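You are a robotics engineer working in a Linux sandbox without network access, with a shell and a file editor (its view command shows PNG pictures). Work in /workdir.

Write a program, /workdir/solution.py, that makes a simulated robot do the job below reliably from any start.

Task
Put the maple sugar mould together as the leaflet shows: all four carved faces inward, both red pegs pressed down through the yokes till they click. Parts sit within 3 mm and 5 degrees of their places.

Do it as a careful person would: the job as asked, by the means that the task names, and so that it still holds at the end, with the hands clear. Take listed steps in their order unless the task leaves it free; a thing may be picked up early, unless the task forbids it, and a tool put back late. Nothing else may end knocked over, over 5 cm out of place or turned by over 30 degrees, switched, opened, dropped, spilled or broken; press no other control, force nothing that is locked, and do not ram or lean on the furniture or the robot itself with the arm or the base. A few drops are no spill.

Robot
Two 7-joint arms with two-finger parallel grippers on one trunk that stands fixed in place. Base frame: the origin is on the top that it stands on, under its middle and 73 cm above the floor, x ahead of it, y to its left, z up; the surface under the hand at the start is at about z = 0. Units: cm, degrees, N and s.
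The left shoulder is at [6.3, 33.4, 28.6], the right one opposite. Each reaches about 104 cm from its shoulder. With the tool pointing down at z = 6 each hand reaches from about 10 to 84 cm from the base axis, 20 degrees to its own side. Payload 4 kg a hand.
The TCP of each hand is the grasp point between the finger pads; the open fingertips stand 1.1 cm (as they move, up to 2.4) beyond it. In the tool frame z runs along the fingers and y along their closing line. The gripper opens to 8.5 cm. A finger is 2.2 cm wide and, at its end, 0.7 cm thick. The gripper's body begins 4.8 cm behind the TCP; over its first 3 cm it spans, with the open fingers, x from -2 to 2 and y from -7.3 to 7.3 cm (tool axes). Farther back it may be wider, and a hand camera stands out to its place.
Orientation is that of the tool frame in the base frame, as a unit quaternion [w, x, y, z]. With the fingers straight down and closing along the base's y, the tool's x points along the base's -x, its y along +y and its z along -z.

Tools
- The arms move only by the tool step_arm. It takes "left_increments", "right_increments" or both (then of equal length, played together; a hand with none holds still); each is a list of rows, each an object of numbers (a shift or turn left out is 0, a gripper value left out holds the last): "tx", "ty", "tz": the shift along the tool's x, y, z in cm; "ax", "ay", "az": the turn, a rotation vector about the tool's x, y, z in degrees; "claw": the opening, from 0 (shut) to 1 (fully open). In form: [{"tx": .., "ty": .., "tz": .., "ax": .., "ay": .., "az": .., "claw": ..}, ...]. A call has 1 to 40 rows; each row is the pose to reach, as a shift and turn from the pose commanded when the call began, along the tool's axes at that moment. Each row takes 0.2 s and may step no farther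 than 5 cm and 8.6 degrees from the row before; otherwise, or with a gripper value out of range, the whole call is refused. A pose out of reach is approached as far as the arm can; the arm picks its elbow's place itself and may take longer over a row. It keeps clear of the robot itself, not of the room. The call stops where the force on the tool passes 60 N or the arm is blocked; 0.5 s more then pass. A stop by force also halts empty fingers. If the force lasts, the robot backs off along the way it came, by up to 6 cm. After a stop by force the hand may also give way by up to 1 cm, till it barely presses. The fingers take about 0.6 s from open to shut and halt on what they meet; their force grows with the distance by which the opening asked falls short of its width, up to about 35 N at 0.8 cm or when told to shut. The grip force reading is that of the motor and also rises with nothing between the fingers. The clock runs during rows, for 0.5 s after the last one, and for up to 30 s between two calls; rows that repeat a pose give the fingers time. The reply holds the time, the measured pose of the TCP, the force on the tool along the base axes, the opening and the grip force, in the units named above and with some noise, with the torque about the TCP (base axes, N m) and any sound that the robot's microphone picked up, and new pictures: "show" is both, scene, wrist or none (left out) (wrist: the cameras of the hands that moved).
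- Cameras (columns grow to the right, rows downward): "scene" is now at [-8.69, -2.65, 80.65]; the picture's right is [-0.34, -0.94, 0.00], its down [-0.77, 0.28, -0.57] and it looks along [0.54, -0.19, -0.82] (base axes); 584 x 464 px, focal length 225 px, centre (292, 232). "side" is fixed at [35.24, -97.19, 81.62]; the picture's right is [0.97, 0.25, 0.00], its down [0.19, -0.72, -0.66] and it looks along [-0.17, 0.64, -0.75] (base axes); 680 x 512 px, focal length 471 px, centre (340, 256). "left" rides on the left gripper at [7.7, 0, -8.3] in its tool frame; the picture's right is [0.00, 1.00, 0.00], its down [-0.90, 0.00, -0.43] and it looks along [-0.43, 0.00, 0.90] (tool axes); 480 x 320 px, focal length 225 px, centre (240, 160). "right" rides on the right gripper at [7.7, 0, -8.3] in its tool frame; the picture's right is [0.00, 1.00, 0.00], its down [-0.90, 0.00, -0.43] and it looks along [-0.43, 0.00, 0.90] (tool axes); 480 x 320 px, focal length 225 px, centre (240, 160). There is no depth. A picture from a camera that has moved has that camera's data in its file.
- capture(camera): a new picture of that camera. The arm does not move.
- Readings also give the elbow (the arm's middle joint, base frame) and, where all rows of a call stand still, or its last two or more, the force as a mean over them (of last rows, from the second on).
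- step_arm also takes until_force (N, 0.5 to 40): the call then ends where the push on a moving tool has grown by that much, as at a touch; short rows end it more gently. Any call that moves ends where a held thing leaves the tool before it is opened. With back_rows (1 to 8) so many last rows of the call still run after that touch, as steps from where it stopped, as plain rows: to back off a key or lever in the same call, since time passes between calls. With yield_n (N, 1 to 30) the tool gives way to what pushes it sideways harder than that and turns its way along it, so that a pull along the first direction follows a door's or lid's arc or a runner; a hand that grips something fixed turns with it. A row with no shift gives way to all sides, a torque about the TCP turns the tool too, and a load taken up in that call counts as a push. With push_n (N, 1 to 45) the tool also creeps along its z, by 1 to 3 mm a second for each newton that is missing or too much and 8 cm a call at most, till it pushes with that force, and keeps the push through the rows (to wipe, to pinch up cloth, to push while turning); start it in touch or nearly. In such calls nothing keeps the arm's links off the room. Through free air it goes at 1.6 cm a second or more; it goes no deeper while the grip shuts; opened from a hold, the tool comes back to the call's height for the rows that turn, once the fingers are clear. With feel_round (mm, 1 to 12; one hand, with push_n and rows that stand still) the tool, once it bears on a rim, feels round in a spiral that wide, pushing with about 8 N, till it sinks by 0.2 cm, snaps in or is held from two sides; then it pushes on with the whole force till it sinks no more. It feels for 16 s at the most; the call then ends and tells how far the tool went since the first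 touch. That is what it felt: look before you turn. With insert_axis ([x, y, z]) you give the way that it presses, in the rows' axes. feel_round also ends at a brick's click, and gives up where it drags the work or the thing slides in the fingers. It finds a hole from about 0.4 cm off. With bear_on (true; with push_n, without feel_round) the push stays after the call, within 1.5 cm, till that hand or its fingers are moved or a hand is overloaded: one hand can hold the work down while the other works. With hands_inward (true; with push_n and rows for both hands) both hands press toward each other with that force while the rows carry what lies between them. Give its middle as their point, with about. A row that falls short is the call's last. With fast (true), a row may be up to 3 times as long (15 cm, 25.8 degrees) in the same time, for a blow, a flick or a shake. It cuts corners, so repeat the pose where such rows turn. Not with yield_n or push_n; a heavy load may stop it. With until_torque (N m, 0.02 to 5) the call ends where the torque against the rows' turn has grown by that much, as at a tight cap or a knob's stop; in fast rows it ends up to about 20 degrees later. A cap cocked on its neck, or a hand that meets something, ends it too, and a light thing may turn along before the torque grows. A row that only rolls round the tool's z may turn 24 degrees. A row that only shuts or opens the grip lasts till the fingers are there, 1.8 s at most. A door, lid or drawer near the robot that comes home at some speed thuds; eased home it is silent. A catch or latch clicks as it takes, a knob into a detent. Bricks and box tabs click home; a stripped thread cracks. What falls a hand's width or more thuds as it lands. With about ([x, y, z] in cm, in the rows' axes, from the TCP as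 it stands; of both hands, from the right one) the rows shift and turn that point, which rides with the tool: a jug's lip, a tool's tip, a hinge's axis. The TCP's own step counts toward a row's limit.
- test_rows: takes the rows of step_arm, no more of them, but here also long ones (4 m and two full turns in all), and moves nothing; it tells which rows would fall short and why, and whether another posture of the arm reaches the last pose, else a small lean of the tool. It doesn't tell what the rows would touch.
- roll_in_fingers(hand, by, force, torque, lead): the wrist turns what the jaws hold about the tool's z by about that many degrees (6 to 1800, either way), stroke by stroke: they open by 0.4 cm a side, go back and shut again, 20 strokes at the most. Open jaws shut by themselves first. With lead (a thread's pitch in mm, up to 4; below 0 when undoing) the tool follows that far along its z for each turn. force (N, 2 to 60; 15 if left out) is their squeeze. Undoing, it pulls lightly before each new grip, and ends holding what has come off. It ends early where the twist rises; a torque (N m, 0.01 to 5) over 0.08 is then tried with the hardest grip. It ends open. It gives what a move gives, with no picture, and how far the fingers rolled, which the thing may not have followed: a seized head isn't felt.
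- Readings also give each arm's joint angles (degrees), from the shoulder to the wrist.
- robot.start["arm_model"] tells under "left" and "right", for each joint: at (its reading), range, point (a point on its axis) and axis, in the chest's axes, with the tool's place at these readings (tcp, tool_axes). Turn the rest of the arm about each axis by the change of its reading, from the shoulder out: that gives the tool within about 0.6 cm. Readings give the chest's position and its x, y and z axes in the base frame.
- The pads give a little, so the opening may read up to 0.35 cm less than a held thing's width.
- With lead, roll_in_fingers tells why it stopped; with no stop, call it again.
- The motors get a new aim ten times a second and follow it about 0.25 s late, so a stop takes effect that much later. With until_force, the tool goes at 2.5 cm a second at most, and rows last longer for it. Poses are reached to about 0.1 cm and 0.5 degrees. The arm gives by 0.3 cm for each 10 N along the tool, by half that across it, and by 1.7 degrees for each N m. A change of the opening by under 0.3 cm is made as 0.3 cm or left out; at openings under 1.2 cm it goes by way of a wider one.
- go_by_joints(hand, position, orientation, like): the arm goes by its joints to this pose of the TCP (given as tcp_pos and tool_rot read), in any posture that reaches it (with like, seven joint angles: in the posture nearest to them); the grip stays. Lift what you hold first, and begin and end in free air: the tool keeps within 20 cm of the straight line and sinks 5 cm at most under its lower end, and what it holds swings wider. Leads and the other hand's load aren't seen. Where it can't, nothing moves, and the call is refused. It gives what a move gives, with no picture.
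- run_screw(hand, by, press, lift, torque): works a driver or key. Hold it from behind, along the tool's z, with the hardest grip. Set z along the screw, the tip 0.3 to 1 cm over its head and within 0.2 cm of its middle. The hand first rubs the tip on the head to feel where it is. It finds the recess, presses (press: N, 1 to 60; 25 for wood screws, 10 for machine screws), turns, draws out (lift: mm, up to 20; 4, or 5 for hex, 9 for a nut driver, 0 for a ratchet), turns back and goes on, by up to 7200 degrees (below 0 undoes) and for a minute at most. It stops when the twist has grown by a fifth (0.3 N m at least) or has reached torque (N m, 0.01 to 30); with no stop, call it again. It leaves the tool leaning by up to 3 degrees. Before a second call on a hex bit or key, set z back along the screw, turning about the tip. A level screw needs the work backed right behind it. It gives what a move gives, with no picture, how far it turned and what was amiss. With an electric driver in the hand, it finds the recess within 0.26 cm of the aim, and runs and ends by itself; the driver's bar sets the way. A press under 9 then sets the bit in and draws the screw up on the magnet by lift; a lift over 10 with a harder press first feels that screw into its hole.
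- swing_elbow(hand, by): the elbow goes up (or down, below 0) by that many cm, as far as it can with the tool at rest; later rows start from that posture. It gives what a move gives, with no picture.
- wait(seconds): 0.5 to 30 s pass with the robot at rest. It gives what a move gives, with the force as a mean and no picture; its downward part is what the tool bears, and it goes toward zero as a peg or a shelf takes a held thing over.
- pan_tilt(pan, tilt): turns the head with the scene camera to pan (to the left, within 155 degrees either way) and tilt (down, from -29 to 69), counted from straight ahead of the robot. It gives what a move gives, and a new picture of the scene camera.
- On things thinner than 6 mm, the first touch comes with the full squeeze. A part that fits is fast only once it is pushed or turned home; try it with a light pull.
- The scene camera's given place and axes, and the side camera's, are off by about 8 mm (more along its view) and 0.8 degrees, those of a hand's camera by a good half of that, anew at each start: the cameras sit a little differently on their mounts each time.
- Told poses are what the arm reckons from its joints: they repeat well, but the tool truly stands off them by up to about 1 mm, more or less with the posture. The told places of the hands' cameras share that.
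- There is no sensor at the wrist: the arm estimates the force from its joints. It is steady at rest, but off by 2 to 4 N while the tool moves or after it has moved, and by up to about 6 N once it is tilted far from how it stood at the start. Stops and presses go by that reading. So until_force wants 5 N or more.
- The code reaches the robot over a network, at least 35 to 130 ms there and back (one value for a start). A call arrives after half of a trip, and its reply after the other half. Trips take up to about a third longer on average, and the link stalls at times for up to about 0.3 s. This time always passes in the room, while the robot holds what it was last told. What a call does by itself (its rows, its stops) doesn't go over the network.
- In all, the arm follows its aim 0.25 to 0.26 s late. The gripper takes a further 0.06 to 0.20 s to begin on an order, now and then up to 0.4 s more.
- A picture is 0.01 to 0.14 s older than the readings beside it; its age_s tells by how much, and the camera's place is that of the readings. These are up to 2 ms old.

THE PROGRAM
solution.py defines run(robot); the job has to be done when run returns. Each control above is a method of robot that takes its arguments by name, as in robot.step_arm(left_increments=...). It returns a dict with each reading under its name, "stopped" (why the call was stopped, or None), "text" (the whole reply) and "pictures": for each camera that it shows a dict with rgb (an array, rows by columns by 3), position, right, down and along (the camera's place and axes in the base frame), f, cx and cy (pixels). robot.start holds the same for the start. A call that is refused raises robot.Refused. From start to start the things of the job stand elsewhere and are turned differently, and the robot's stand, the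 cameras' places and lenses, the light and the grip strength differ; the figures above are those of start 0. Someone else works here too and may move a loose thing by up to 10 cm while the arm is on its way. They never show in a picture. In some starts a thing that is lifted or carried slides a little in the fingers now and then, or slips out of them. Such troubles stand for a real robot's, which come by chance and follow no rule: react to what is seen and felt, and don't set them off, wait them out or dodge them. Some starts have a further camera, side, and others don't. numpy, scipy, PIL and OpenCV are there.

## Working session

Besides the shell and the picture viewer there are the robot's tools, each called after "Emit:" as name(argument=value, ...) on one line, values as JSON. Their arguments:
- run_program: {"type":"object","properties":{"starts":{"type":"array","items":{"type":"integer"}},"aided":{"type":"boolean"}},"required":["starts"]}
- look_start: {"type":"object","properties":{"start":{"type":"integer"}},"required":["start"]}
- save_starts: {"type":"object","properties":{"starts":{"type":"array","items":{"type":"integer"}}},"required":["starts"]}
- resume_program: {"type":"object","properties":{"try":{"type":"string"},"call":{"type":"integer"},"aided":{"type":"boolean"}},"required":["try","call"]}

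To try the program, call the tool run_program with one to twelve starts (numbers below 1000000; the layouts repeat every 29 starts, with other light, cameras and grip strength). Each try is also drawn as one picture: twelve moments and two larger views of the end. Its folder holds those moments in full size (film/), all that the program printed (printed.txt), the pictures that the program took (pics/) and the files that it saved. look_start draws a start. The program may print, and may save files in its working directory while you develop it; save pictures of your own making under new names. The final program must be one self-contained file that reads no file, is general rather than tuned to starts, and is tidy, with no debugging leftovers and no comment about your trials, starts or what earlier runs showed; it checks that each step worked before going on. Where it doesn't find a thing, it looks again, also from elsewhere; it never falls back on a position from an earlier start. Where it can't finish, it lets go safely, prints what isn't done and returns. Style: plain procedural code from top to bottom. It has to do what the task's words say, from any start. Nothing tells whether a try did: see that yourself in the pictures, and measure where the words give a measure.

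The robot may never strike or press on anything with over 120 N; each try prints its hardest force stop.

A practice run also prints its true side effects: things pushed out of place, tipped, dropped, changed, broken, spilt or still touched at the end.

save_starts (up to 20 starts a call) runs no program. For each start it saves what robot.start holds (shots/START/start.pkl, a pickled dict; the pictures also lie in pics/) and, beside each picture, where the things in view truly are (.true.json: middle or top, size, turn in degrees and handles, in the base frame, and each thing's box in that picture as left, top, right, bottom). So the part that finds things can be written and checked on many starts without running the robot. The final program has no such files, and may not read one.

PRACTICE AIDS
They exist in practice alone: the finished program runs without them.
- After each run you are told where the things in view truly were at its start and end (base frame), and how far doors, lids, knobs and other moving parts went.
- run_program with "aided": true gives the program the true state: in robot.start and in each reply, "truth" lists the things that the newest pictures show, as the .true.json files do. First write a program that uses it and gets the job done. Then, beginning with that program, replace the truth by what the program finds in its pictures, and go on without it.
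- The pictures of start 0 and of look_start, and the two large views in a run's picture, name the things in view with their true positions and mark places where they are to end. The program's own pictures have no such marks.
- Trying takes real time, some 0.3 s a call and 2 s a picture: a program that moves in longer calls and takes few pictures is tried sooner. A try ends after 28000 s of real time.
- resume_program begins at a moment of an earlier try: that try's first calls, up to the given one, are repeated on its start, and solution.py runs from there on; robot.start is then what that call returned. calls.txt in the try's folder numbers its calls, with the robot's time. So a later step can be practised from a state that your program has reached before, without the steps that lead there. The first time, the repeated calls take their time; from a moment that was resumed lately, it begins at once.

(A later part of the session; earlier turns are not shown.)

```bash
cd /workdir && cat src/6_plan.py
```

```text
# ---------------------------------------------------------------- planning a move

# Where the pads may take each part: a point, the part's axis along which the fingers close, and a cost.
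HOLDS = {"side": [((0, 0, 4.6), 1, 0), ((0, 0, 2), 1, 30)]
         + [((s * x, 0, 4.6), 1, cost) for s in (1, -1) for x, cost in ((2.6, 25), (8.2, 80))]
         + [((x, s * y, 3.3), 2, cost + 10 * abs(x)) for s in (1, -1) for x in (0, 2.8, -2.8)
            for y, cost in ((0.3, 0), (0.7, 10))],
         "end": [((0, 0, 5.7), 1, 0), ((0, 0, 4), 1, 20), ((0, 0, 1.5), 1, 40), ((2, 0, 4), 1, 40), ((-2, 0, 4), 1, 40)]
         + [((0, s * y, z), 0, cost + more) for s in (1, -1) for z, more in ((3.6, 0), (1.2, 40))
            for y, cost in ((0.35, 0), (0.75, 10))],
         "yoke": [((s * x, 0, z), 1, cost) for s in (1, -1) for x, z, cost in ((5.45, 1.5, 0), (4.3, 2.8, 20))]
         + [((0, 0, 1.5), 1, 0), ((0, 0, 1.5), 2, 0), ((0, 0.45, 1.5), 2, 10), ((0, -0.45, 1.5), 2, 10)]
         + [((s * 5.8, 0, 1.5), axis, 60) for s in (1, -1) for axis in (1, 2)],
         "peg": [((0, 0, HEAD), 1, 0), ((0.45, 0, HEAD), 1, 10), ((-0.45, 0, HEAD), 1, 10)]
         + [((s * 0.35, 0, z), 1, 60) for s in (1, -1) for z in (5, 2)]}
# The turns from upright in which a part may be set down to be taken anew, the most useful first.
STAGED = {"side": [(0, 0, 0), (0, 90, 0), (0, -90, 0), (90, 0, 0), (-90, 0, 0)],
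          "end": [(0, 0, 0), (0, 90, 0), (0, -90, 0), (90, 0, 0), (-90, 0, 0)],
          "yoke": [(0, 0, 0), (0, 90, 0), (0, -90, 0), (90, 0, 0), (-90, 0, 0)], "peg": [(0, 85.5, 0)]}
CARRY = 12.5


def all_grips(kind):
    """Ways to hold a part: a hand, the tool's pose in the part's frame, the part's width there, and a cost."""
    found = []
    for (point, axis, cost), angle, flip in itertools.product(HOLDS[kind], range(-180, 180, 15), (0, 180)):
        thickness = SHAFT if kind == "peg" and point[2] < HEAD else SHAPES[kind]["size"][axis]
        across = pose(turn=((0, 0, 90), (0, 0, 0), (90, 0, 0))[axis])
        tool = pose(point) @ across @ pose(turn=(0, angle, 0)) @ pointing_down((0, 0, fingertip(thickness) - 0.7), flip)
        if tool_clearance(tool, hand_balls(thickness + 1), SHAPES[kind]["bulk"])[0] > 0.3:
            found += [{"hand": hand, "tool": tool, "width": thickness, "cost": cost, "stops": []} for hand in HANDS]
    return found


def present_grip(part):
    return {"hand": part["hand"], "tool": inverse(part["held"]), "width": part["width"], "cost": 0, "stops": []}


def twins(kind, frame):
    """The poses in which a part looks the same."""
    count = {"yoke": 2, "peg": 12}.get(kind, 1)
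    return [frame @ pose(turn=(0, 0, 360 * k / count)) for k in range(count)]


def lean_cost(tool):
    """A hand should point down, with its fingers closing about level."""
    lean = np.degrees(np.arccos(np.clip(-tool[2, 2], -1, 1)))
    return 0.7 * lean + 8 * (lean > 5) + 100 * abs(tool[2, 1]) if lean < 66 and abs(tool[2, 1]) < 0.76 else np.inf


def lowest(kind, frame):
    return apply(frame, SHAPES[kind]["skin"])[:, 2].min()


def backed(tool, height):
    """A tool pose drawn back upward; at first it keeps to the plane between the fingers."""
    aside = -tool[2, 1] * tool[:2, 1] / (1 - tool[2, 1] ** 2)
    return pose((*min(height, 4) * aside, height)) @ tool


def access(hand, tool, balls, near, rise, margin):
    """What it costs to come down to a tool pose, and the posture to come down from."""
    far = STATE["bounds"][hand]
    line = [backed(tool, rise * share) for share in np.linspace(0, 1, 9) ** 2]
    room = tool_clearance(line, balls, near).min()
    if room < margin or tool_clearance(line, balls, far).min() < 0.5:
        return np.inf, None
    postures, costs = postures_for(hand, tool), 0
    for stop in (line[0], line[5], line[7], line[8]):
        if not len(postures):
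            return np.inf, None
        postures, fine = follow(hand, postures, stop, 5)
        fine &= within_range(hand, postures) & (arm_clearance(hand, postures, balls, near + far) > 1)
        postures, costs = postures[fine], np.maximum(costs, strain(hand, postures))[fine]
    if not len(postures):
        return np.inf, None
    gaps = np.reshape([gap(tool, failed) for other, failed in STATE["shunned"] if other == hand], (-1, 2))
    if (gaps < (1, 5)).all(axis=1).sum() > 1:
        return np.inf, None
    failures = 25 * (gaps < (1, 5)).all(axis=1).sum() + 15 * (gaps[:, 0] < 5).sum()
    return costs.min() + 40 * max(0, margin + 0.7 - room) + failures, postures[costs.argmin()]


def reachable(thing, grips, frames, in_mould=False, most=999):
    """The grips that can hold a thing at one of these poses, the cheapest first.

    Each gets one more stop: the thing's pose there, the posture above it, and how far above that is.
    """
    near, table = thing_obstacles([thing]), surroundings()[:1]
    rise = max(6.5, CARRY - lowest(thing["kind"], frames[0]))
    play, margin = (0.7, 0.03) if in_mould else (1.6, 0.3)
    leans = [[lean_cost(frame @ grip["tool"]) for frame in frames] for grip in grips]
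    found = []
    for grip, costs in sorted(zip(grips, leans), key=lambda pair: pair[0]["cost"] + min(pair[1])):
        best = np.inf, None
        for frame, lean in zip(frames, costs):
            tool = frame @ grip["tool"]
            if lean + 10 < best[0] and tool_clearance(tool, hand_balls(grip["width"]), table)[0] > 0.1:
                cost, posture = access(grip["hand"], tool, hand_balls(grip["width"] + play), near, rise, margin)
                if lean + cost < best[0]:
                    best = lean + cost, (frame, posture, rise)
        if best[1]:
            found.append(dict(grip, cost=grip["cost"] + best[0], stops=grip["stops"] + [best[1]]))
        if len(found) >= most:
            break
    return sorted(found, key=lambda grip: grip["cost"])


def goals(kind, place):
    """The poses at which a part is let go in a place of the mould."""
    return twins(kind, raised(base_pose() @ place, PROUD * (kind == "peg")))


def resting(kind, turn):
    """A shape turned over and set on the table, its middle above the origin."""
    frame = pose(turn=turn) @ pose((0, 0, -SHAPES[kind]["size"][2] / 2))
    return raised(frame, -lowest(kind, frame))


def free_poses(thing, rest):
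    """Poses of a resting part on bare spots of the table, the roomiest and most central first."""
    spots = grid((20, 26, 32, 38), range(-48, 49, 6), [0])
    obstacles = thing_obstacles([thing]) + fixed_robot()
    room = distance_to(obstacles, spots + [0, 0, 1])
    chosen = []
    for spot in spots[np.argsort(0.1 * np.linalg.norm(spots - [30, 0, 0], axis=1) - np.minimum(room, 13))]:
        if len(chosen) < 10 and all(np.linalg.norm(spot - other) > 9 for other in chosen):
            chosen.append(spot)
    frames = [pose(spot, (0, 0, yaw)) @ rest for spot in chosen for yaw in range(0, 360, 30)]
    return [frame for frame in frames if distance_to(obstacles, apply(frame, SHAPES[thing["kind"]]["skin"])).min() > 2.5]


def move_by_stage(thing, takes, places):
    """A move to a free spot from which the part can be taken to the mould, at once or by way of one more spot."""
    kind = thing["kind"]
    gives = [grip for place in places for grip in reachable(thing, all_grips(kind), goals(kind, place), True)]
    for is_last in (False, True):
        useful = []
        for turn in STAGED[kind]:
            options = []
            for frame in free_poses(thing, resting(kind, turn)):
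                for second in reachable(thing, gives, twins(kind, frame), most=2)[:1]:
                    useful.append(frame)
                    options += [(first["cost"] + second["cost"], first)
                                for first in reachable(thing, takes, twins(kind, frame), most=2)[:1]]
                if len(options) >= 12:
                    break
            if options:
                return min(options, key=lambda option: option[0])[1]
        if is_last or not useful:
            return None
        gives = reachable(thing, all_grips(kind), useful[::len(useful) // 40 + 1])


def move_anywhere(thing):
    """A move that sets a held part down on any free spot."""
    for turn in STAGED[thing["kind"]]:
        for frame in free_poses(thing, resting(thing["kind"], turn)):
            for grip in reachable(thing, [present_grip(thing)], twins(thing["kind"], frame)):
                return grip
    return None


def plan_move(kind, parts):
    """The next move for one of these parts: the part, the grip with its stops, and the place or None for a free spot.

    A part that has twice failed to go in is set down, to be taken anew.
    """
    places = free_places(kind)
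    takes = [[present_grip(part)] if part["hand"] else reachable(part, all_grips(kind), twins(kind, part["pose"]))
             for part in parts]
    direct = {(i, j): grip for i, j in itertools.product(range(len(parts)), range(len(places)))
              if parts[i]["kind"] == kind and parts[i]["misses"] < 2
              for grip in reachable(parts[i], takes[i], goals(kind, places[j]), True, 8)[:1]}
    if direct:
        i, j = min(direct, key=lambda pair: 1.1 * direct[pair]["cost"]
                   + direct.get((1 - pair[0], 1 - pair[1]), {"cost": 400})["cost"])
        return parts[i], direct[i, j], places[j]
    for part, grips in zip(parts, takes):
        grip = grips and move_by_stage(part, grips, free_places(part["kind"])) or part["hand"] and move_anywhere(part)
        if grip:
            return part, grip, None
    return None


def touches(point, near, rise, yaws=range(0, 360, 30)):
    """Ways to set the lowest edge of the shut fingertips on a point, the cheapest first: cost, hand, tool, posture."""
    options = []
    for tilt, yaw, hand in itertools.product((0, 15, -15, 30, -30), yaws, HANDS):
        tool = pointing_down(point, yaw, tilt) @ pose((-1.0 * np.sign(tilt), 0, -fingertip(0)))
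        cost, posture = access(hand, tool, hand_balls(0), near, rise, 0.2)
        if posture is not None:
            options.append((cost + lean_cost(tool) + 0.05 * np.abs(posture - joints(hand)).sum(), hand, tool, posture))
    return sorted(options, key=lambda option: option[0])


def is_in_mould(points):
    """Tells whether any of these points lies well inside the wood of the mould."""
    return any(is_inside(apply(inverse(part["pose"]), points), SHAPES[part["kind"]]["solids"], 0.25).any()
               for part in of_kind("base") + placed_parts())


def plan_push(part):
    """A straight push that takes a part away from what hems it in, from behind it or else bearing on its top.

    Gives the hand, its first pose, the posture above that, the shift, and whether it bears on the top.
    """
    form, centre = SHAPES[part["kind"]], middle_of(part)
    skin, near = apply(part["pose"], form["skin"]), thing_obstacles([part]) + fixed_robot()
    room, shifts = distance_to(near, skin).min(), []
    for way, length in itertools.product(around(24), (5, 9, 13)):
        swept = skin + np.linspace(0, length, 20)[:, None, None] * way
        rooms = distance_to(near, swept).min(axis=1)
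        x, y, _ = centre + length * way
        if rooms.min() > min(room, 0.3) - 0.3 and 4 < x < 44 and -62 < y < 52 and not is_in_mould(swept.reshape(-1, 3)):
            skew = np.abs(way @ part["pose"][:3, :3]).max()
            shifts.append((min(rooms[-1], 7) - 0.15 * length + 4 * skew - 0.05 * np.hypot(x - 28, y / 2), way, length))
    tops = []
    for share in (0, 0.2, -0.2, 0.4, -0.4):
        column = centre + share * form["size"].max() * part["pose"][:3, form["size"].argmax()] \
            + grid([0], [0], np.arange(10, -1, -0.1))
        tops += list(column[is_inside(apply(inverse(part["pose"]), column), form["solids"])][:1])
    for on_top, (_, way, length) in itertools.product((False, True), sorted(shifts, key=lambda each: -each[0])[:25]):
        lane = skin[np.abs(np.cross(way, skin - centre)[:, 2]) < 1.3]
        behind = centre + (((lane - centre) @ way).min() - 1.9) * way
        behind[2] = max(lane[:, 2].min(), 0) + 0.4
        yaws, shift = heading(way) + np.arange(0, 360, 90), (length + 0.9) * way
        for start in tops if on_top else [behind]:
            for _, hand, tool, posture in touches(start, near if on_top else thing_obstacles(), CARRY, yaws):
                line = [pose(share * shift) @ tool for share in np.linspace(0, 1, 8)]
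                if all(access(hand, stop, hand_balls(0), near, CARRY, 0.2)[0] < np.inf for stop in line[1:]):
                    return hand, tool, posture, shift, on_top
    return None
```

```bash
cd /workdir && cat src/7_work.py
```

```text
# ---------------------------------------------------------------- taking a part


def true_tool(view, wanted):
    """The pose to ask for so that the tool comes to the wanted one, going by what a fit made of this view."""
    return tool_pose(view["hand"]) @ inverse(view_tool(view)) @ wanted


def step_down_to(hand, target):
    """The arm ignores very small changes of its aim, so each aim is reached from a little above."""
    return move(hand, raised(target, 0.4), target, stride=0.6, until_force=14)


def come_above(hand, posture):
    """Takes a hand to where its work begins, by way of its parking place if need be."""
    arrived = make_room(hand) and travel(hand, posture)
    if arrived is None:
        arrived = park(hand) and travel(hand, posture)
    STATE["no way"] = arrived is None
    return arrived


def check_around(view):
    """Tells whether the loose things in a picture still stand where they did."""
    things = [thing for thing in loose_ones(*LOOSE, "tumbler") if np.linalg.norm(thing["pose"][:3, 3] - eye(view)[:3, 3]) < 42]
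    before = [thing["pose"] for thing in things]
    fit([dict(view)], [(thing, NUDGED) for thing in things], (4, 3, 2))
    for thing, frame in zip(things, before):
        thing["pose"] = frame
    note("around", [(t["kind"], round(t["match"], 2), int(t["count"])) for t in things if t["count"] > 60])
    return is_as_known(things, 0.25)


def refit(view, thing, spread=NUDGED):
    """Brings a loose part's pose up to date; tells whether it is still about where it was."""
    before = thing["pose"]
    fit([view], [(thing, spread)], (6, 4, 3, 2, 1.5))
    note("refit", thing["kind"], twist(inverse(before) @ thing["pose"]), thing["match"], thing["count"])
    return thing["match"] > 0.35 and is_as_known([thing], 0.45 if thing["kind"] == "peg" else 0.6)


def is_held(thing):
    return width(thing["hand"]) > thing["width"] - 0.6


def pick(thing, grip):
    """Takes a part and lifts it clear of everything; tells whether it is in the hand."""
    hand, (thing["pose"], posture, rise) = grip["hand"], grip["stops"][0]
    set_opening(hand, grip["width"] + 1.6)
    if not come_above(hand, posture):
        return False
    view = look(hand)
    if not (refit(view, thing) and check_around(view)):
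        return False
    for height in (4, 0):
        stops = [true_tool(view, backed(thing["pose"] @ grip["tool"], height + more)) for more in (1.5, 0)]
        if not move(hand, *stops, stride=0.6, until_force=10):
            return False
        view = look(hand)
        if not refit(view, thing, SETTLED) and (height or thing["match"] < 0.2):
            return False
    set_opening(hand, 0)
    off = twist(inverse(view_tool(view)) @ thing["pose"] @ grip["tool"])
    note("picked", off, width(hand))
    if abs(width(hand) - grip["width"]) > 0.45:
        set_opening(hand, grip["width"] + 1.6)
        return False
    held = pose(off[:3] * [1, 0, 1], off[3:] * [0, 1, 0]) @ inverse(grip["tool"])
    thing.update(hand=hand, gripped=held, held=held, width=grip["width"])
    start = tool_pose(hand)
    if move(hand, backed(start, 4), stride=0.6):
        move(hand, backed(start, rise), stride=1.5)
    return is_held(thing)


def find_slide(views, thing):
    """Finds whether a part has slid or turned between the pads."""
    pads = pose((0, 0, fingertip(thing["width"]) - 0.7))

    def fit_from(x, z, angle):
        thing["held"] = pads @ pose((x, 0, z), (0, angle, 0)) @ inverse(pads) @ thing["gripped"]
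        fit([dict(view, told=view["told"] @ view["jitter"], jitter=np.eye(4)) for view in views], [(thing, SLID)])
        is_free = not is_in_mould(apply(pose_in(views[0], thing), SHAPES[thing["kind"]]["skin"]))
        return is_free * thing["match"] * thing["count"] / (thing["count"] + 30), thing["count"], thing["held"]

    fits = [fit_from(0, 0, 0)]
    if thing["match"] < 0.72:
        fits += [fit_from(*start) for start in grid((-0.6, 0, 0.6), (-0.6, 0, 0.6, 1.2), range(-18, 19, 6))]
    merit, count, held = max(fits, key=lambda entry: entry[0] + 0.06 * (entry is fits[0]))
    slide = twist(held @ inverse(thing["gripped"]))
    slid = merit > 0.45 and farthest(thing["kind"], held, thing["gripped"]) > 0.2
    note("SLID" if slid else "held", slide, merit, fits[0][0], count, len(fits))
    if slid:
        thing["gripped"] = pose(slide[:3] * [1, 0, 1], slide[3:] * [0, 1, 0]) @ thing["gripped"]


def look_at_held(thing, may_slide=True):
    """The working hand's picture, after the part and the mould were fitted to it and to the watching hand's."""
    views = [look(thing["hand"])]
    if thing["watched"]:
        views.append(dict(look(other_hand(thing["hand"])), partner=views[0]))
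    if may_slide:
        fit_mould(views)
        find_slide(views, thing)
    thing["held"] = thing["gripped"]
    fit_mould(views, [(thing, WATCHED if thing["watched"] else FIRM)])
    return views[0]


def let_go(thing, play, rise):
    """Opens the fingers a little and takes the hand straight up."""
    hand = thing["hand"]
    thing.update(pose=tool_pose(hand) @ thing["held"], hand=None, misses=0)
    set_opening(hand, thing["width"] + play)
    start = tool_pose(hand)
    return move(hand, raised(start, 2.5), stride=0.6) and move(hand, raised(start, rise), stride=1.5)


def put_down(thing, grip):
    """Sets a held part on the table; tells whether it stands there as meant."""
    hand, (frame, posture, rise) = thing["hand"], grip["stops"][-1]
    if not (come_above(hand, posture) and is_held(thing)):
        return False
    thing["watched"] = watch(thing, rise)
    if not (is_held(thing) and check_around(look_at_held(thing))):
        return False
    target = frame @ inverse(thing["held"])
    for _ in range(2):
        if is_held(thing) and tool_pose(hand)[2, 3] > target[2, 3] + 0.6 \
                and move(hand, raised(target, 1), stride=0.6, until_force=8):
            move(hand, raised(target, -0.2), stride=0.1, until_force=6)
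    note("put down", tool_pose(hand)[2, 3] - target[2, 3])
    if not is_held(thing) or tool_pose(hand)[2, 3] > target[2, 3] + 4:
        return False
    let_go(thing, 1.6, rise)
    thing["pose"] = frame
    return refit(look(hand), thing)


def push_clear(part):
    """Pushes a part that can't be taken where it lies to where there is more room; tells whether there was a way."""
    plan = plan_push(part)
    if not plan:
        return False
    hand, tool, posture, shift, on_top = plan
    note("PUSH", hand, twist(tool), shift, on_top)
    STATE["trying"] = [(hand, tool)]
    set_opening(hand, 0)
    if come_above(hand, posture) and refit(look(hand), part) and move(hand, raised(tool, 1), stride=0.6, until_force=8):
        touched = not move(hand, raised(tool, -0.6 * on_top), stride=0.15, until_force=6)
        if touched == on_top:
            start = raised(tool_pose(hand), -0.3 * on_top)
            move(hand, start, pose(shift) @ start, stride=0.4, until_force=15 + 10 * on_top)
            note("pushed", tool_pose(hand)[:3, 3] - tool[:3, 3], force(hand))
            move(hand, pose(-0.5 * unit(shift) + [0, 0, on_top]) @ tool_pose(hand))
    return True


# ---------------------------------------------------------------- putting a part in its place

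# How high above its place a part first has to fit between the others.
ENTRY = {"side": 0.8, "end": 5.8, "yoke": 1.0, "peg": 7.7}
# A part that stands no higher than this above its place is caught by it, and settles when it is let go.
ENGAGED = {"side": 0.4, "end": 0.7, "yoke": 0.68, "peg": 0.5}
# Changes of the aim for one try after another: along the part's x and y, and about its z.
TRIES = [(0, 0, 0), (0.08, 0, 0), (-0.08, 0, 0), (0, 0.07, 0), (0, -0.07, 0), (0.04, 0, 0.6), (-0.04, 0, -0.6),
         (0.1, 0.08, 0), (-0.1, -0.08, 0), (0.1, -0.08, 0), (-0.1, 0.08, 0), (0.18, 0, 0), (-0.18, 0, 0)]


def seat_for(kind, goal):
    """Where a part has to enter, going by how the parts that take it stand."""
    if kind == "side":
        return goal
    if kind == "peg":
        holes = [apply(yoke["pose"], (0, 0, 3)) for yoke in of_kind("yoke")]
        hole = min(holes, key=lambda hole: np.linalg.norm(hole - goal[:3, 3]))
        return pose((*(hole - goal[:3, 3])[:2], 0)) @ goal
    slots = []
    for side in of_kind("side"):
        along = apply(inverse(base_pose() @ side["place"]), goal[:3, 3])[0]
        slots.append(apply(inverse(goal) @ side["pose"], (along, 0, 6.6)))
    (x, y, _), (length, skew, _) = (slots[0] + slots[1]) / 2, slots[0] - slots[1]
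    return goal @ pose((x, y, 0), (0, 0, np.degrees(np.arctan(skew / length))))


def look_at_work(thing, may_slide=True):
    """The working hand's picture after a fit; None if the part or the mould is no longer there."""
    if not is_held(thing):
        return None
    view = look_at_held(thing, may_slide)
    note("mould", [(round(t["match"], 2), int(t["count"])) for t in of_kind("base") + placed_parts() + [thing]], twist(thing["held"] @ inverse(thing["gripped"])))
    others = [part for part in placed_parts() if part["kind"] != "peg"]
    is_met = thing["count"] < SEEN or thing["match"] > 0.35
    return view if is_met and is_as_known(of_kind("base"), 0.4) and is_as_known(others, 0.25) else None


def feel_in(thing, height):
    """Slides a part to and fro on the rim that it has met, with the tool at this height, so that it can sink in.

    All but a peg go only along their y and about their z, which doesn't rock the sides in their grooves.
    """
    hand, phases = thing["hand"], np.radians(np.arange(0, 361, 10))
    frame = raised(tool_pose(hand), height - tool_pose(hand)[2, 3]) @ thing["held"]
    along, across, turn = (0.2, 0.2, 0) if thing["kind"] == "peg" else (0, 0.2, 1.2)
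    stops = [frame @ pose((x, y, 0), (0, 0, yaw)) @ inverse(thing["held"])
             for x, y, yaw in np.sin(phases[:, None] * [4, 3, 1]) * [along, across, turn]]
    return move(hand, *stops, until_force=20)


def put_in(thing, grip, place):
    """Lowers a held part into its place and lets go; tells whether it sits there."""
    hand, kind, (goal, posture, rise) = thing["hand"], thing["kind"], grip["stops"][-1]
    goal = inverse(base_pose()) @ goal
    entry = ENTRY[kind] - PROUD * (kind == "peg")
    if not (come_above(hand, posture) and is_held(thing)):
        return False
    thing["watched"] = watch(thing, rise)
    thing["misses"] += 1
    view = look_at_work(thing)
    for number, (x, y, yaw) in enumerate(TRIES):
        for height in (1.6, 0.9)[number > 0:] + (0.5,):
            if not view:
                return False
            wanted = seat_for(kind, base_pose() @ goal) @ pose((x, y, entry + height), (0, 0, yaw))
            note("miss", twist(inverse(view_tool(view) @ thing["held"]) @ wanted))
            target = true_tool(view, wanted @ inverse(thing["held"]))
            view = step_down_to(hand, target) and (look_at_work(thing) if height > 0.5 else view)
        start = tool_pose(hand)
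        note("last", twist(inverse(start @ thing["held"]) @ target @ thing["held"]))
        if not view:
            return False
        entered = move(hand, raised(start, -1.0), stride=0.1, until_force=7)
        if not entered and is_held(thing) and feel_in(thing, min(tool_pose(hand)[2, 3] - 0.1, start[2, 3] - 0.65)):
            note("felt", tool_pose(hand)[2, 3] - start[2, 3], force(hand))
            entered = move(hand, raised(start, -1.1), stride=0.1, until_force=6)
        if entered:
            move(hand, raised(start, -0.6 - entry), stride=0.25, until_force=8)
        view = look_at_work(thing, may_slide=start[2, 3] - tool_pose(hand)[2, 3] < 2)
        if not view:
            return False
        off = inverse(base_pose() @ goal) @ view_tool(view) @ thing["held"]
        lift = (apply(off, SHAPES[kind]["skin"]) - SHAPES[kind]["skin"])[:, 2]
        note("down", number, twist(off), lift.max(), force(hand))
        if np.abs(lift).max() < ENGAGED[kind]:
            break
        view = move(hand, raised(start, 1.2), stride=0.5) and look_at_work(thing)
    else:
        return False
    let_go(thing, 0.7, rise)
    thing["place"] = place
    refind_mould([look(each) for each in HANDS if each == hand or thing["watched"]])
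    return thing["place"] is place


def press(peg):
    """Presses a peg down with the shut fingertips; tells whether it has clicked home."""
    options = touches(apply(base_pose() @ peg["place"], (0, 0, 9.5)), thing_obstacles([peg]), 7)
    if not options:
        return False
    _, hand, tool, posture = options[0]
    STATE["trying"] = [(hand, tool)]
    tool = inverse(base_pose()) @ tool
    set_opening(hand, 0)
    if not come_above(hand, posture):
        return False
    view = look(hand)
    fit_mould([view])
    if not is_as_known(of_kind("base"), 0.5):
        return False
    home = true_tool(view, base_pose() @ tool)
    step_down_to(hand, raised(home, 1.6))
    for preload, stir in ((0, 0), (0, 0.15), (0.4, 0.3)):
        move(hand, raised(home, -0.3), stride=0.1, until_force=6)
        note("touch", tool_pose(hand)[2, 3] - home[2, 3], force(hand))
        if stir:
            touch = raised(tool_pose(hand), -0.1)
            move(hand, *(pose(stir * way) @ touch for way in np.tile(around(8), (2, 1))), raised(touch, -preload))
        move(hand, raised(tool_pose(hand), -2.4), stride=0.1, until_force=38)
        height = tool_pose(hand)[2, 3] - home[2, 3]
        peg["clicked"] = any(sound in STATE["reading"]["text"] for sound in ("snap", "click")) or stir > 0 and abs(height) < 0.2
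        note("pressed", height, force(hand), peg["clicked"])
        move(hand, raised(home, 1.2), stride=0.5)
        if peg["clicked"]:
            break
    move(hand, raised(home, 7))
    return peg["clicked"]


# ---------------------------------------------------------------- the job

MOST_STEPS, MOST_FAILURES = 120, 20


def next_step():
    """Does the next thing that the mould needs; tells whether that went as meant."""
    for peg in placed_parts():
        if peg["kind"] == "peg" and not peg["clicked"] and not held_parts():
            return press(peg)
    kind = next(kind for kind in PLACES if free_places(kind))
    for part in loose_ones(kind):
        if not part["faced"]:
            find_carving(part)
    fallen = [part for part in loose_ones(kind) if is_fallen(part)]
    for parts in [held_parts()] if held_parts() else [[part] for part in fallen] + [loose_ones(kind)]:
        plan = plan_move(kind, parts)
        if plan:
            break
        note("NO PLAN", kind)
        if any(push_clear(part) for part in parts if not part["hand"]):
            break
    if not plan:
        return False
    part, grip, place = plan
    note("plan", kind, grip["hand"], grip["cost"], twist(grip["tool"]), "stage" if place is None else "mould", twist(grip["stops"][-1][0]))
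    STATE["trying"] = [(grip["hand"], stop[0] @ grip["tool"]) for stop in grip["stops"]]
    if not (part["hand"] or pick(part, grip)):
        return False
    return put_down(part, grip) if place is None else put_in(part, grip, place)


def back_off():
    """After a failure: notes where it was and what fell, and takes the hands up from among the things."""
    STATE["shunned"] += STATE["trying"]
    hands = [hand for hand, _ in STATE["trying"][:1]]
    last = STATE["spots"][-1] if STATE["spots"] else base_pose()[:3, 3]
    STATE["spots"].append(np.r_[tool_pose(hands[0])[:2, 3], 0] if hands else last + 8 * around(5)[2 * len(STATE["spots"]) % 5])
    forget([part for part in held_parts() if not is_held(part)])
    for hand in hands:
        move(hand, raised(tool_pose(hand), max(0, 21 - tool_pose(hand)[2, 3])), stride=1.5)


def is_done():
    return not any(map(free_places, PLACES)) and all(peg["clicked"] for peg in of_kind("peg"))


def work():
    """Goes step by step, and looks at everything anew after each failure."""
    sure, failures = False, 0
    for _ in range(MOST_STEPS):
        STATE.update({"trying": [], "no way": False})
        if not sure:
            sure = find_everything()
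            failures += not sure
        elif is_done():
            refind_mould(look_round(base_pose()[:3, 3], 34))
            if is_done():
                return
            back_off()
            sure = False
        elif not next_step():
            note("FAILED")
            back_off()
            failures += 0.25 if STATE["no way"] else 1
            is_over_mould = held_parts() and np.linalg.norm(STATE["spots"][-1] - base_pose()[:3, 3]) < 14
            sure = STATE["no way"] or is_over_mould and refind_mould([look(hand) for hand in HANDS])
        if failures > STOP_AFTER:
            return


def clear_hands():
    """Sets down what is still held, on a free spot or else right below, and parks both hands."""
    for part in held_parts():
        hand, grip = part["hand"], move_anywhere(part)
        if grip:
            put_down(part, grip)
        if part["hand"]:
            drop = lowest(part["kind"], tool_pose(hand) @ part["held"])
            move(hand, raised(tool_pose(hand), -drop), stride=0.5, until_force=6)
            let_go(part, 1.6, CARRY)
    for hand in HANDS:
        make_room(hand)


def run(robot):
    get_ready(robot)
    for stage in (work, clear_hands):
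        try:
            stage()
        except robot.Refused as refusal:
            print("The robot refused a move:", refusal)
    for kind in PLACES:
        if free_places(kind):
            print(f"Not done: {len(free_places(kind))} of the 2 {kind}s not in place.")
    if not all(peg["clicked"] for peg in placed_parts() if peg["kind"] == "peg"):
        print("Not done: a peg has not clicked.")
    if is_done():
        print("The mould is together.")
```

```bash
cd /workdir && grep -nE "touch|pressed|found peg|SOUND|STOP|FAILED|DROP|drop" runs/017_start20/log.txt | tail -50 | cut -c1-200; echo; grep -nE "touch|pressed|found peg|SOUND|STOP|FAILED|DROP|drop" runs/017_start22/log.txt | tail -45 | cut -c1-200
```

```text
216:[481 1431s] STOP step_arm stopped in row 22 (right hand): the force on the tool changed by as much as was asked; the commanded pose now lies on th
238:[513 1490s] STOP step_arm stopped in row 10 (left hand): the force on the tool changed by as much as was asked; the commanded pose now lies on the
252:[535 1530s] DROP left the tool lift yoke [ 26.77 -61.47   9.99]
253:[537 1534s] FAILED
261:[574 1644s] found peg [ 32.67  -43.382   9.389] [ 32.752 -43.413   0.586  -0.029  -0.048 -81.547] 0.000
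262:[574 1644s] found peg [ 33.458 -48.362   9.312] [ 33.487 -48.358   0.591  -0.029  -0.048 -81.547] 0.000
270:[595 1729s] found peg [ 32.665 -43.404   9.239] [ 32.747 -43.411   0.574  -0.027  -0.051 -81.396] 0.000
271:[595 1729s] found peg [ 33.428 -48.347   9.32 ] [ 33.495 -48.355   0.579  -0.027  -0.051 -81.396] 0.000
292:[637 1880s] STOP step_arm stopped in row 12 (right hand): the force on the tool changed by as much as was asked; the commanded pose now lies on th
312:[667 1949s] STOP step_arm stopped in row 11 (left hand): the force on the tool changed by as much as was asked; the commanded pose now lies on the
342:[716 2066s] STOP step_arm stopped in row 14 (right hand): the force on the tool changed by as much as was asked; the commanded pose now lies on th
343:[716 2066s] touch 0.668 [-0.9 -0.8  0.5]
344:[717 2071s] STOP step_arm stopped in row 24 (right hand): the force on the tool changed by as much as was asked; the commanded pose now lies on th
345:[717 2071s] SOUND heard: snap
346:[717 2071s] pressed 0.108 [-0.6 -2.1  1.2] True
354:[734 2113s] DROP left the tool above peg [ 15.97 -10.85  22.66]
355:[736 2117s] FAILED
362:[773 2225s] found peg [ 15.954 -10.818  10.662] [ 15.905 -10.802   2.062   0.133   0.215 -85.795] 0.000
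363:[773 2225s] found peg [14.856  4.213 10.094] [ 14.805   4.158   1.35    0.133   0.215 -85.795] 0.000
370:[790 2298s] found peg [ 15.979 -10.83   10.686] [ 15.893 -10.799   2.086   0.144   0.232 -85.876] 0.000
371:[790 2298s] found peg [14.853  4.221 10.09 ] [ 14.814   4.162   1.349   0.144   0.232 -85.876] 0.000
372:[795 2315s] STOP step_arm stopped in row 12 (right hand): the force on the tool changed by as much as was asked; the commanded pose now lies on th
373:[795 2315s] touch 0.933 [-1.5 -0.1  1.8]
374:[796 2319s] STOP step_arm stopped in row 17 (right hand): the force on the tool changed by as much as was asked; the commanded pose now lies on th
375:[796 2319s] pressed 0.953 [-0.6 -1.4  4.1] False
376:[798 2321s] STOP step_arm stopped in row 7 (right hand): the force on the tool changed by as much as was asked; the commanded pose now lies on the
377:[798 2321s] touch 0.963 [-0.3 -1.7  1.6]
378:[800 2329s] STOP step_arm stopped in row 15 (right hand): the force on the tool changed by as much as was asked; the commanded pose now lies on th
379:[800 2329s] pressed 0.923 [0.3 0.1 2.7] False
380:[802 2332s] STOP step_arm stopped in row 7 (right hand): the force on the tool changed by as much as was asked; the commanded pose now lies on the
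381:[802 2332s] touch 0.933 [ 0.   2.4 -0.7]
382:[804 2340s] STOP step_arm stopped in row 16 (right hand): the force on the tool changed by as much as was asked; the commanded pose now lies on th
383:[804 2340s] pressed 0.953 [-0.2  1.2  4.5] False
384:[806 2341s] FAILED
391:[842 2453s] found peg [ 16.01  -10.89   10.646] [ 15.904 -10.795   2.046   0.146   0.247 -85.797] 0.000
392:[842 2453s] found peg [14.842  4.212 10.115] [ 14.805   4.164   1.35    0.146   0.247 -85.797] 0.000
399:[859 2509s] found peg [ 16.029 -10.915  10.672] [ 15.903 -10.781   2.072   0.156   0.258 -85.845] 0.000
400:[859 2509s] found peg [14.841  4.227 10.088] [ 14.816   4.18    1.351   0.156   0.258 -85.845] 0.000
401:[865 2543s] STOP step_arm stopped in row 12 (left hand): the force on the tool changed by as much as was asked; the commanded pose now lies on the
402:[865 2543s] touch 0.939 [-0.7 -0.3  2. ]
403:[866 2548s] STOP step_arm stopped in row 23 (left hand): the force on the tool changed by as much as was asked; the commanded pose now lies on the
404:[866 2548s] pressed 0.909 [-0.8 -0.4  3.1] False
405:[868 2551s] STOP step_arm stopped in row 7 (left hand): the force on the tool changed by as much as was asked; the commanded pose now lies on the 
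406:[868 2551s] touch 0.939 [-0.2 -0.7  1.1]
407:[870 2560s] STOP step_arm stopped in row 23 (left hand): the force on the tool changed by as much as was asked; the commanded pose now lies on the
408:[870 2560s] pressed 0.929 [-0.1 -0.1  2.3] False
409:[872 2563s] STOP step_arm stopped in row 7 (left hand): the force on the tool changed by as much as was asked; the commanded pose now lies on the 
410:[872 2563s] touch 0.919 [-0.8 -0.8 -0.8]
411:[874 2572s] SOUND heard: snap
412:[874 2572s] pressed 0.039 [-0.6  4.8 38.5] True

252:[547 1589s] pressed 0.850 [ 2.4 -1.2 39.1] False
253:[549 1592s] FAILED
260:[587 1710s] found peg [ 37.3   -18.84    9.282] [ 37.286 -18.824   0.612   0.047  -0.108 -90.208] 0.000
261:[587 1710s] found peg [35.495 13.993 11.001] [  35.471   13.932    2.401    0.144    0.231 -177.103] 0.000
268:[603 1762s] found peg [ 37.301 -18.84    9.282] [ 37.288 -18.822   0.613   0.052  -0.125 -90.217] 0.000
269:[603 1762s] found peg [35.514 14.018 10.936] [  35.463   13.936    2.336    0.179    0.263 -177.085] 0.000
270:[610 1795s] STOP step_arm stopped in row 12 (left hand): the force on the tool changed by as much as was asked; the commanded pose now lies on the
271:[610 1795s] touch 0.831 [-2.8  1.9  2.5]
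272:[611 1799s] STOP step_arm stopped in row 19 (left hand): the force on the tool changed by as much as was asked; the commanded pose now lies on the
273:[611 1799s] pressed 0.821 [-2.5  2.4  4.6] False
274:[613 1802s] STOP step_arm stopped in row 7 (left hand): the force on the tool changed by as much as was asked; the commanded pose now lies on the 
275:[613 1802s] touch 0.841 [-1.9  2.3  1.7]
276:[615 1810s] STOP step_arm stopped in row 20 (left hand): the force on the tool changed by as much as was asked; the commanded pose now lies on the
277:[615 1810s] pressed 0.821 [-2.   2.   4.1] False
278:[617 1813s] STOP step_arm stopped in row 7 (left hand): the force on the tool changed by as much as was asked; the commanded pose now lies on the 
279:[617 1813s] touch 0.821 [-3.4  1.9  1. ]
280:[619 1822s] STOP step_arm stopped in row 20 (left hand): the force on the tool changed by as much as was asked; the commanded pose now lies on the
281:[619 1822s] pressed 0.801 [-2.2  2.5  4.7] False
282:[621 1824s] FAILED
289:[657 1928s] found peg [ 37.312 -18.839   9.275] [ 37.284 -18.816   0.613   0.057  -0.137 -90.114] 0.000
290:[657 1928s] found peg [35.619 13.968 11.011] [  35.498   13.917    2.411    0.193    0.284 -177.146] 0.000
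297:[676 1999s] found peg [ 37.313 -18.839   9.275] [ 37.285 -18.818   0.614   0.063  -0.15  -90.128] 0.000
298:[676 1999s] found peg [35.634 13.994 10.949] [  35.494   13.929    2.349    0.199    0.321 -177.097] 0.000
299:[682 2018s] STOP step_arm stopped in row 14 (right hand): the force on the tool changed by as much as was asked; the commanded pose now lies on th
300:[682 2018s] touch 0.998 [ 1.2 -0.6 -0.1]
301:[683 2024s] pressed 0.928 [-1.9 -3.5 34.7] False
302:[685 2026s] STOP step_arm stopped in row 6 (right hand): the force on the tool changed by as much as was asked; the commanded pose now lies on the
303:[685 2026s] touch 0.998 [1.7 0.1 1.1]
304:[687 2036s] pressed 0.908 [-2.  -5.1 37.4] False
305:[689 2038s] STOP step_arm stopped in row 6 (right hand): the force on the tool changed by as much as was asked; the commanded pose now lies on the
306:[689 2038s] touch 0.998 [ 1.4 -1.4  2.1]
307:[691 2048s] pressed 0.888 [-0.2 -6.  42.6] False
308:[693 2050s] FAILED
315:[730 2161s] found peg [ 37.314 -18.839   9.293] [ 37.291 -18.82    0.616   0.068  -0.164 -90.138] 0.000
316:[730 2161s] found peg [35.423 13.792 10.63 ] [  35.538   13.969    1.357    0.209    0.343 -177.052] 0.000
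323:[746 2226s] found peg [ 37.311 -18.84    9.295] [ 37.29  -18.825   0.618   0.074  -0.179 -90.147] 0.000
324:[746 2226s] found peg [35.427 13.791 10.617] [  35.527   13.969    1.358    0.223    0.383 -177.03 ] 0.000
325:[753 2257s] STOP step_arm stopped in row 15 (left hand): the force on the tool changed by as much as was asked; the commanded pose now lies on the
326:[753 2257s] touch 0.536 [-2.1  1.4  1. ]
327:[754 2263s] SOUND heard: snap
328:[754 2263s] pressed -0.084 [-5.6  5.  37.5] True
350:[795 2361s] STOP step_arm stopped in row 16 (right hand): the force on the tool changed by as much as was asked; the commanded pose now lies on th
351:[795 2361s] touch 0.584 [ 0.6 -1.4 -1.5]
352:[796 2366s] SOUND heard: snap
353:[796 2366s] pressed 0.154 [-1.6 -5.8 32. ] True
```

```bash
cd /workdir && cat dev/drops.py; cat /tmp/np.py; cat dev/see.py; cat dev/strip.py
```

```text
# ---- dev only: lets parts fall on purpose, to practise the recovery
STOP_AFTER = 16
FATE, DROPPED = {}, []
_move, _gbj, _pick, _law = move, go_by_joints, pick, look_at_work
def pick(thing, grip):
    if "rng" not in FATE: FATE["rng"] = np.random.default_rng(int(abs(STATE["robot"].start["left_tcp_pos"][0]) * 1000) + SALT)
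    r = FATE["rng"]; FATE["how"] = None
    if r.random() < CHANCE[thing["kind"]] and DROPPED.count(thing["kind"]) < 1:
        FATE.update(how=r.choice(["lift", "travel", "above"], p=WHERE), z=(thing["pose"] @ grip["tool"])[2, 3] + r.uniform(4, 12), share=r.random(), n=r.integers(1, 4))
    return _pick(thing, grip)
def drop(hand):
    r = FATE["rng"]; part = held_parts()[0]; DROPPED.append(part["kind"]); how = FATE["how"]; FATE["how"] = None
    tilt = dict(ax=float(np.clip(r.normal(0, 3), -2.9, 2.9)), ay=float(np.clip(r.normal(0, 3), -2.9, 2.9)))
    if how == "above": tilt = {k: v * 0.3 for k, v in tilt.items()}
    step(hand, [tilt, {k: 2 * v for k, v in tilt.items()}])
    note("DROP left the tool", how, part["kind"], tool_pose(hand)[:3, 3])
    step(hand, [{"claw": min(1, (width(hand) + 1.5) / 8.5)}] * 5); step(hand, [{"claw": 0}] * 3)
def move(hand, *targets, **k):
    if FATE.get("how") == "lift" and is_holding(hand) and targets[-1][2, 3] > FATE["z"]:
        _move(hand, raised(targets[-1], FATE["z"] - targets[-1][2, 3]), **k); drop(hand); return False
    return _move(hand, *targets, **k)
def go_by_joints(hand, posture, splits=2):
    if FATE.get("how") == "travel" and is_holding(hand) and splits == 2:
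        _gbj(hand, joints(hand) + FATE["share"] * (posture - joints(hand)), 1); drop(hand); return False
    return _gbj(hand, posture, splits)
def look_at_work(thing, *a, **k):
    if FATE.get("how") == "above":
        FATE["n"] -= 1
        if FATE["n"] == 0: drop(thing["hand"])
    return _law(thing, *a, **k)
_ns = next_step
def next_step():
    global STOP_AFTER
    if STATE["reading"]["time"] > 3300: STOP_AFTER = -1; print("TIME CAP"); return False
    return _ns()
SALT, CHANCE, WHERE = 1, dict(side=0.3, end=0.35, yoke=0.35, peg=0.4), [0.3, 0.35, 0.35]
import sys; sys.path.insert(0,'/workdir/dev')
from see import *
run,n,kind=sys.argv[1],int(sys.argv[2]),sys.argv[3]
P=stream(run+'/pics.pkl'); ST=stream(run+'/states.pkl')
p=max((p for p in P if p[0]<=n),key=lambda p:p[0]); restore(ST[n],dict(p[3]))
for t in S.STATE["things"]:
    if t["place"] is not None: t["place"] = next(q for q in S.PLACES[t["kind"]] if np.allclose(q, t["place"]))
print([(t['kind'],S.twist(t['pose'])[[0,1,2,5]].round(1).tolist()) for t in S.STATE['things'] if t['place'] is None])
for t in S.loose_ones(kind):
    R=S.reachable(t,S.all_grips(kind),S.twins(kind,t['pose'])); print('takes',len(R),[(g['hand'],round(g['cost'])) for g in R[:5]])
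    for pl in S.free_places(kind):
        G=S.reachable(t,S.all_grips(kind),S.goals(kind,pl),True); print('gives',len(G),[(g['hand'],round(g['cost']),S.twist(g['tool']).round(1).tolist()) for g in G[:3]])
# see.py run_dir call... [-s scale] [-c cols] [-n no overlay] : pictures of a try with the program's belief after the picture
import sys,pickle,numpy as np,cv2
sys.path.insert(0,'/workdir/dev')
from off import *
def stream(f):
    out=[]
    with open(f,'rb') as h:
        while True:
            try: out.append(pickle.load(h))
            except Exception: return out
def restore(state,reading):
    S.STATE.clear();S.STATE.update(state);S.STATE['reading']=reading
if __name__=='__main__':
    a=sys.argv[1:]; sc=1.3; cols=2; over=True
    if '-s' in a: i=a.index('-s'); sc=float(a[i+1]); del a[i:i+2]
    if '-c' in a: i=a.index('-c'); cols=int(a[i+1]); del a[i:i+2]
    if '-n' in a: a.remove('-n'); over=False
    P=stream(a[0]+'/pics.pkl'); ST=stream(a[0]+'/states.pkl')
    if len(a)==1: print([(p[0],p[1][0]) for p in P]); sys.exit()
    ims=[]
    for c in map(int,a[1:]):
        n,hand,pic,reading,state=min(P,key=lambda p:abs(p[0]-c))
        after=ST[n] if n<len(ST) else state
        restore(after,reading)
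        v=S.make_view(hand,pic)
        if '-z' in sys.argv: pass
        im=draw(v,[t for t in S.STATE['things'] if t['kind'] not in('leaflet',)] if over else [],sc=sc,cover=False).copy()
        cv2.putText(im,f'{n} {hand}',(4,16),0,.55,(0,255,255),1); ims.append(im)
    sheet(ims,min(cols,len(ims)),'/tmp/a.png')
# strip.py run [from to]: central strips of all pictures with a held part (and the picture before the grip)
import sys; sys.path.insert(0,'/workdir/dev')
from see import *
P=stream(sys.argv[1]+'/pics.pkl'); lo,hi=(map(int,sys.argv[2:4]) if len(sys.argv)>2 else (0,9999))
held=[any(t['hand']==p[1] for t in p[4]['things']) for p in P]
ims=[];run=0
for i,p in enumerate(P):
    run=run+1 if held[i] else 0
    if lo<=p[0]<=hi and ((held[i] and run<=4) or (i+1<len(P) and held[i+1] and not held[i])):
        im=p[2]['rgb'][::-1,::-1,::-1][20:300,208:272].copy(); im=cv2.resize(im,None,fx=1,fy=1.5,interpolation=cv2.INTER_CUBIC)
        cv2.putText(im,str(p[0]),(2,12),0,.45,(0,255,255) if held[i] else (0,255,0),1); ims.append(im)
sheet(ims,min(23,len(ims)),'/tmp/a.png')
```

```bash
cd /workdir && export OMP_NUM_THREADS=1; cat dev/off.py | head -30; (time python3 /tmp/np.py runs/017_start21 409 yoke) 2>&1 | tail -8; (time python3 /tmp/np.py runs/017_start6 377 end) 2>&1 | tail -8
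```

```text
import pickle,numpy as np,sys,glob,json,cv2,time,types
np.set_printoptions(precision=3,suppress=True,linewidth=170)
S=types.ModuleType('S')
import os
src=''.join(open(f).read() for f in sorted(glob.glob('/workdir/src/*.py')))
open('/tmp/S_cat.py','w').write(src);cv2.setNumThreads(1)
S.note=lambda *a:print(*a) if os.environ.get("V") else None
exec(compile(src,'/tmp/S_cat.py','exec'),S.__dict__)
KIND={'mould base':'base','mould side':'side','mould end':'end','notched yoke':'yoke','locking peg':'peg','peg block':'block','plastic tumbler':'tumbler','water pitcher':'pitcher','leaflet':'leaflet'}
def truth(n):
    out={}
    for f in glob.glob(f'/workdir/shots/{n%29}/pics/*.true.json'):
        for t in json.load(open(f))['things']:
            if t['name'] in KIND: out[(t['name'],tuple(t['centre']))]=t
    return [thing_of(t) for t in out.values()]
def thing_of(t):
    k=KIND[t['name']]
    return dict(kind=k,hand=None,held=None,pose=S.pose((*t['centre'][:2],t['foot_top_z'][0]),(0,0,t['yaw']+(90 if k=='yoke' else 0)))@S.pose((2.45*(k=='pitcher'),0,0)))
def load(n):
    V,st=pickle.load(open(glob.glob(f'/workdir/runs/00[5-9]_start{n}/survey.pkl')[0],'rb'))
    S.STATE.clear();S.STATE.update(things=[],wall=58.,askew={h:np.eye(4) for h in S.HANDS},mount={})
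    S.read_arm_models(st)
    for h in S.HANDS:
        t=np.mean([S.twist(S.inverse(v['tool'])@S.camera_pose(v['pic'])) for v in V if v['hand']==h],0); S.STATE['mount'][h]=S.pose(t[:3],t[3:])
    views=[]
    for v in V:
        S.STATE['reading']={**{h+'_joint angles':v['joints'][h] for h in S.HANDS},**{h+'_width':v['width'] for h in S.HANDS}}
        views.append(S.make_view(v['hand'],v['pic']))
    return views
def draw(view,things,sc=2,cover=True):
[('base', [24.4, 21.7, -0.0, -5.9]), ('tumbler', [51.0, -14.0, 0.0, -6.0]), ('tumbler', [54.0, -5.0, -0.0, -9.0]), ('tumbler', [54.0, -23.0, 0.0, 0.2]), ('pitcher', [49.9, 15.0, 0.0, -29.0]), ('leaflet', [56.5, 50.0, 0.0, -91.8]), ('block', [31.6, -26.5, 0.0, -98.7]), ('yoke', [39.5, 15.4, 5.6, -20.9]), ('peg', [31.9, -24.1, 0.6, -98.7]), ('peg', [31.2, -29.0, 0.6, -98.7])]
takes 0 []
gives 100 [('left', 56, [-5.9, 0.0, 3.1, 0.0, 165.0, 0.0]), ('left', 56, [5.9, 0.0, 3.1, 178.5, -0.0, -23.5]), ('left', 69, [5.9, 0.0, 3.1, -0.0, -165.0, -0.0])]

real	0m3.908s
user	0m3.456s
sys	0m0.286s
[('base', [21.7, 23.3, 0.0, -89.5]), ('tumbler', [49.1, -18.1, 0.0, -20.1]), ('tumbler', [46.1, -9.1, -0.0, 13.0]), ('tumbler', [49.1, -0.1, -0.0, -11.6]), ('pitcher', [45.1, 20.0, 0.0, -17.5]), ('leaflet', [49.7, 52.1, 0.0, -88.5]), ('block', [32.8, -19.0, 0.0, -90.9]), ('end', [20.2, 14.5, 7.2, 144.9]), ('yoke', [27.6, -28.8, 0.0, -159.9]), ('yoke', [30.7, 3.2, 0.0, -6.3]), ('peg', [32.8, -16.5, 0.6, -90.9]), ('peg', [32.8, -21.5, 0.6, -90.9])]
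takes 0 []
gives 28 [('right', 15, [0.0, 0.0, 7.4, -180.0, 0.0, 0.0]), ('right', 15, [0.0, 0.0, 7.4, 0.0, 180.0, 0.0]), ('left', 21, [-0.4, 0.0, 7.3, 0.0, 165.0, 0.0])]

real	0m2.105s
user	0m1.854s
sys	0m0.237s
```

```bash
cd /workdir && for r in runs/01[3-6]_*; do grep -hE "\] touch" $r/log.txt | awk '{printf "%s ", $4}'; done; echo
```

```text
0.518 0.632 0.706 0.779 0.685 0.514 0.557 0.675 0.713 0.755 0.720 0.541 0.627 0.698 0.664 0.654 0.552 0.659 0.520 0.662 0.686 0.647 0.684 0.635 0.625 0.656 0.625 0.656 0.566 0.570 0.625 0.670 0.725 0.676 0.726 0.619 0.616 0.525 
```

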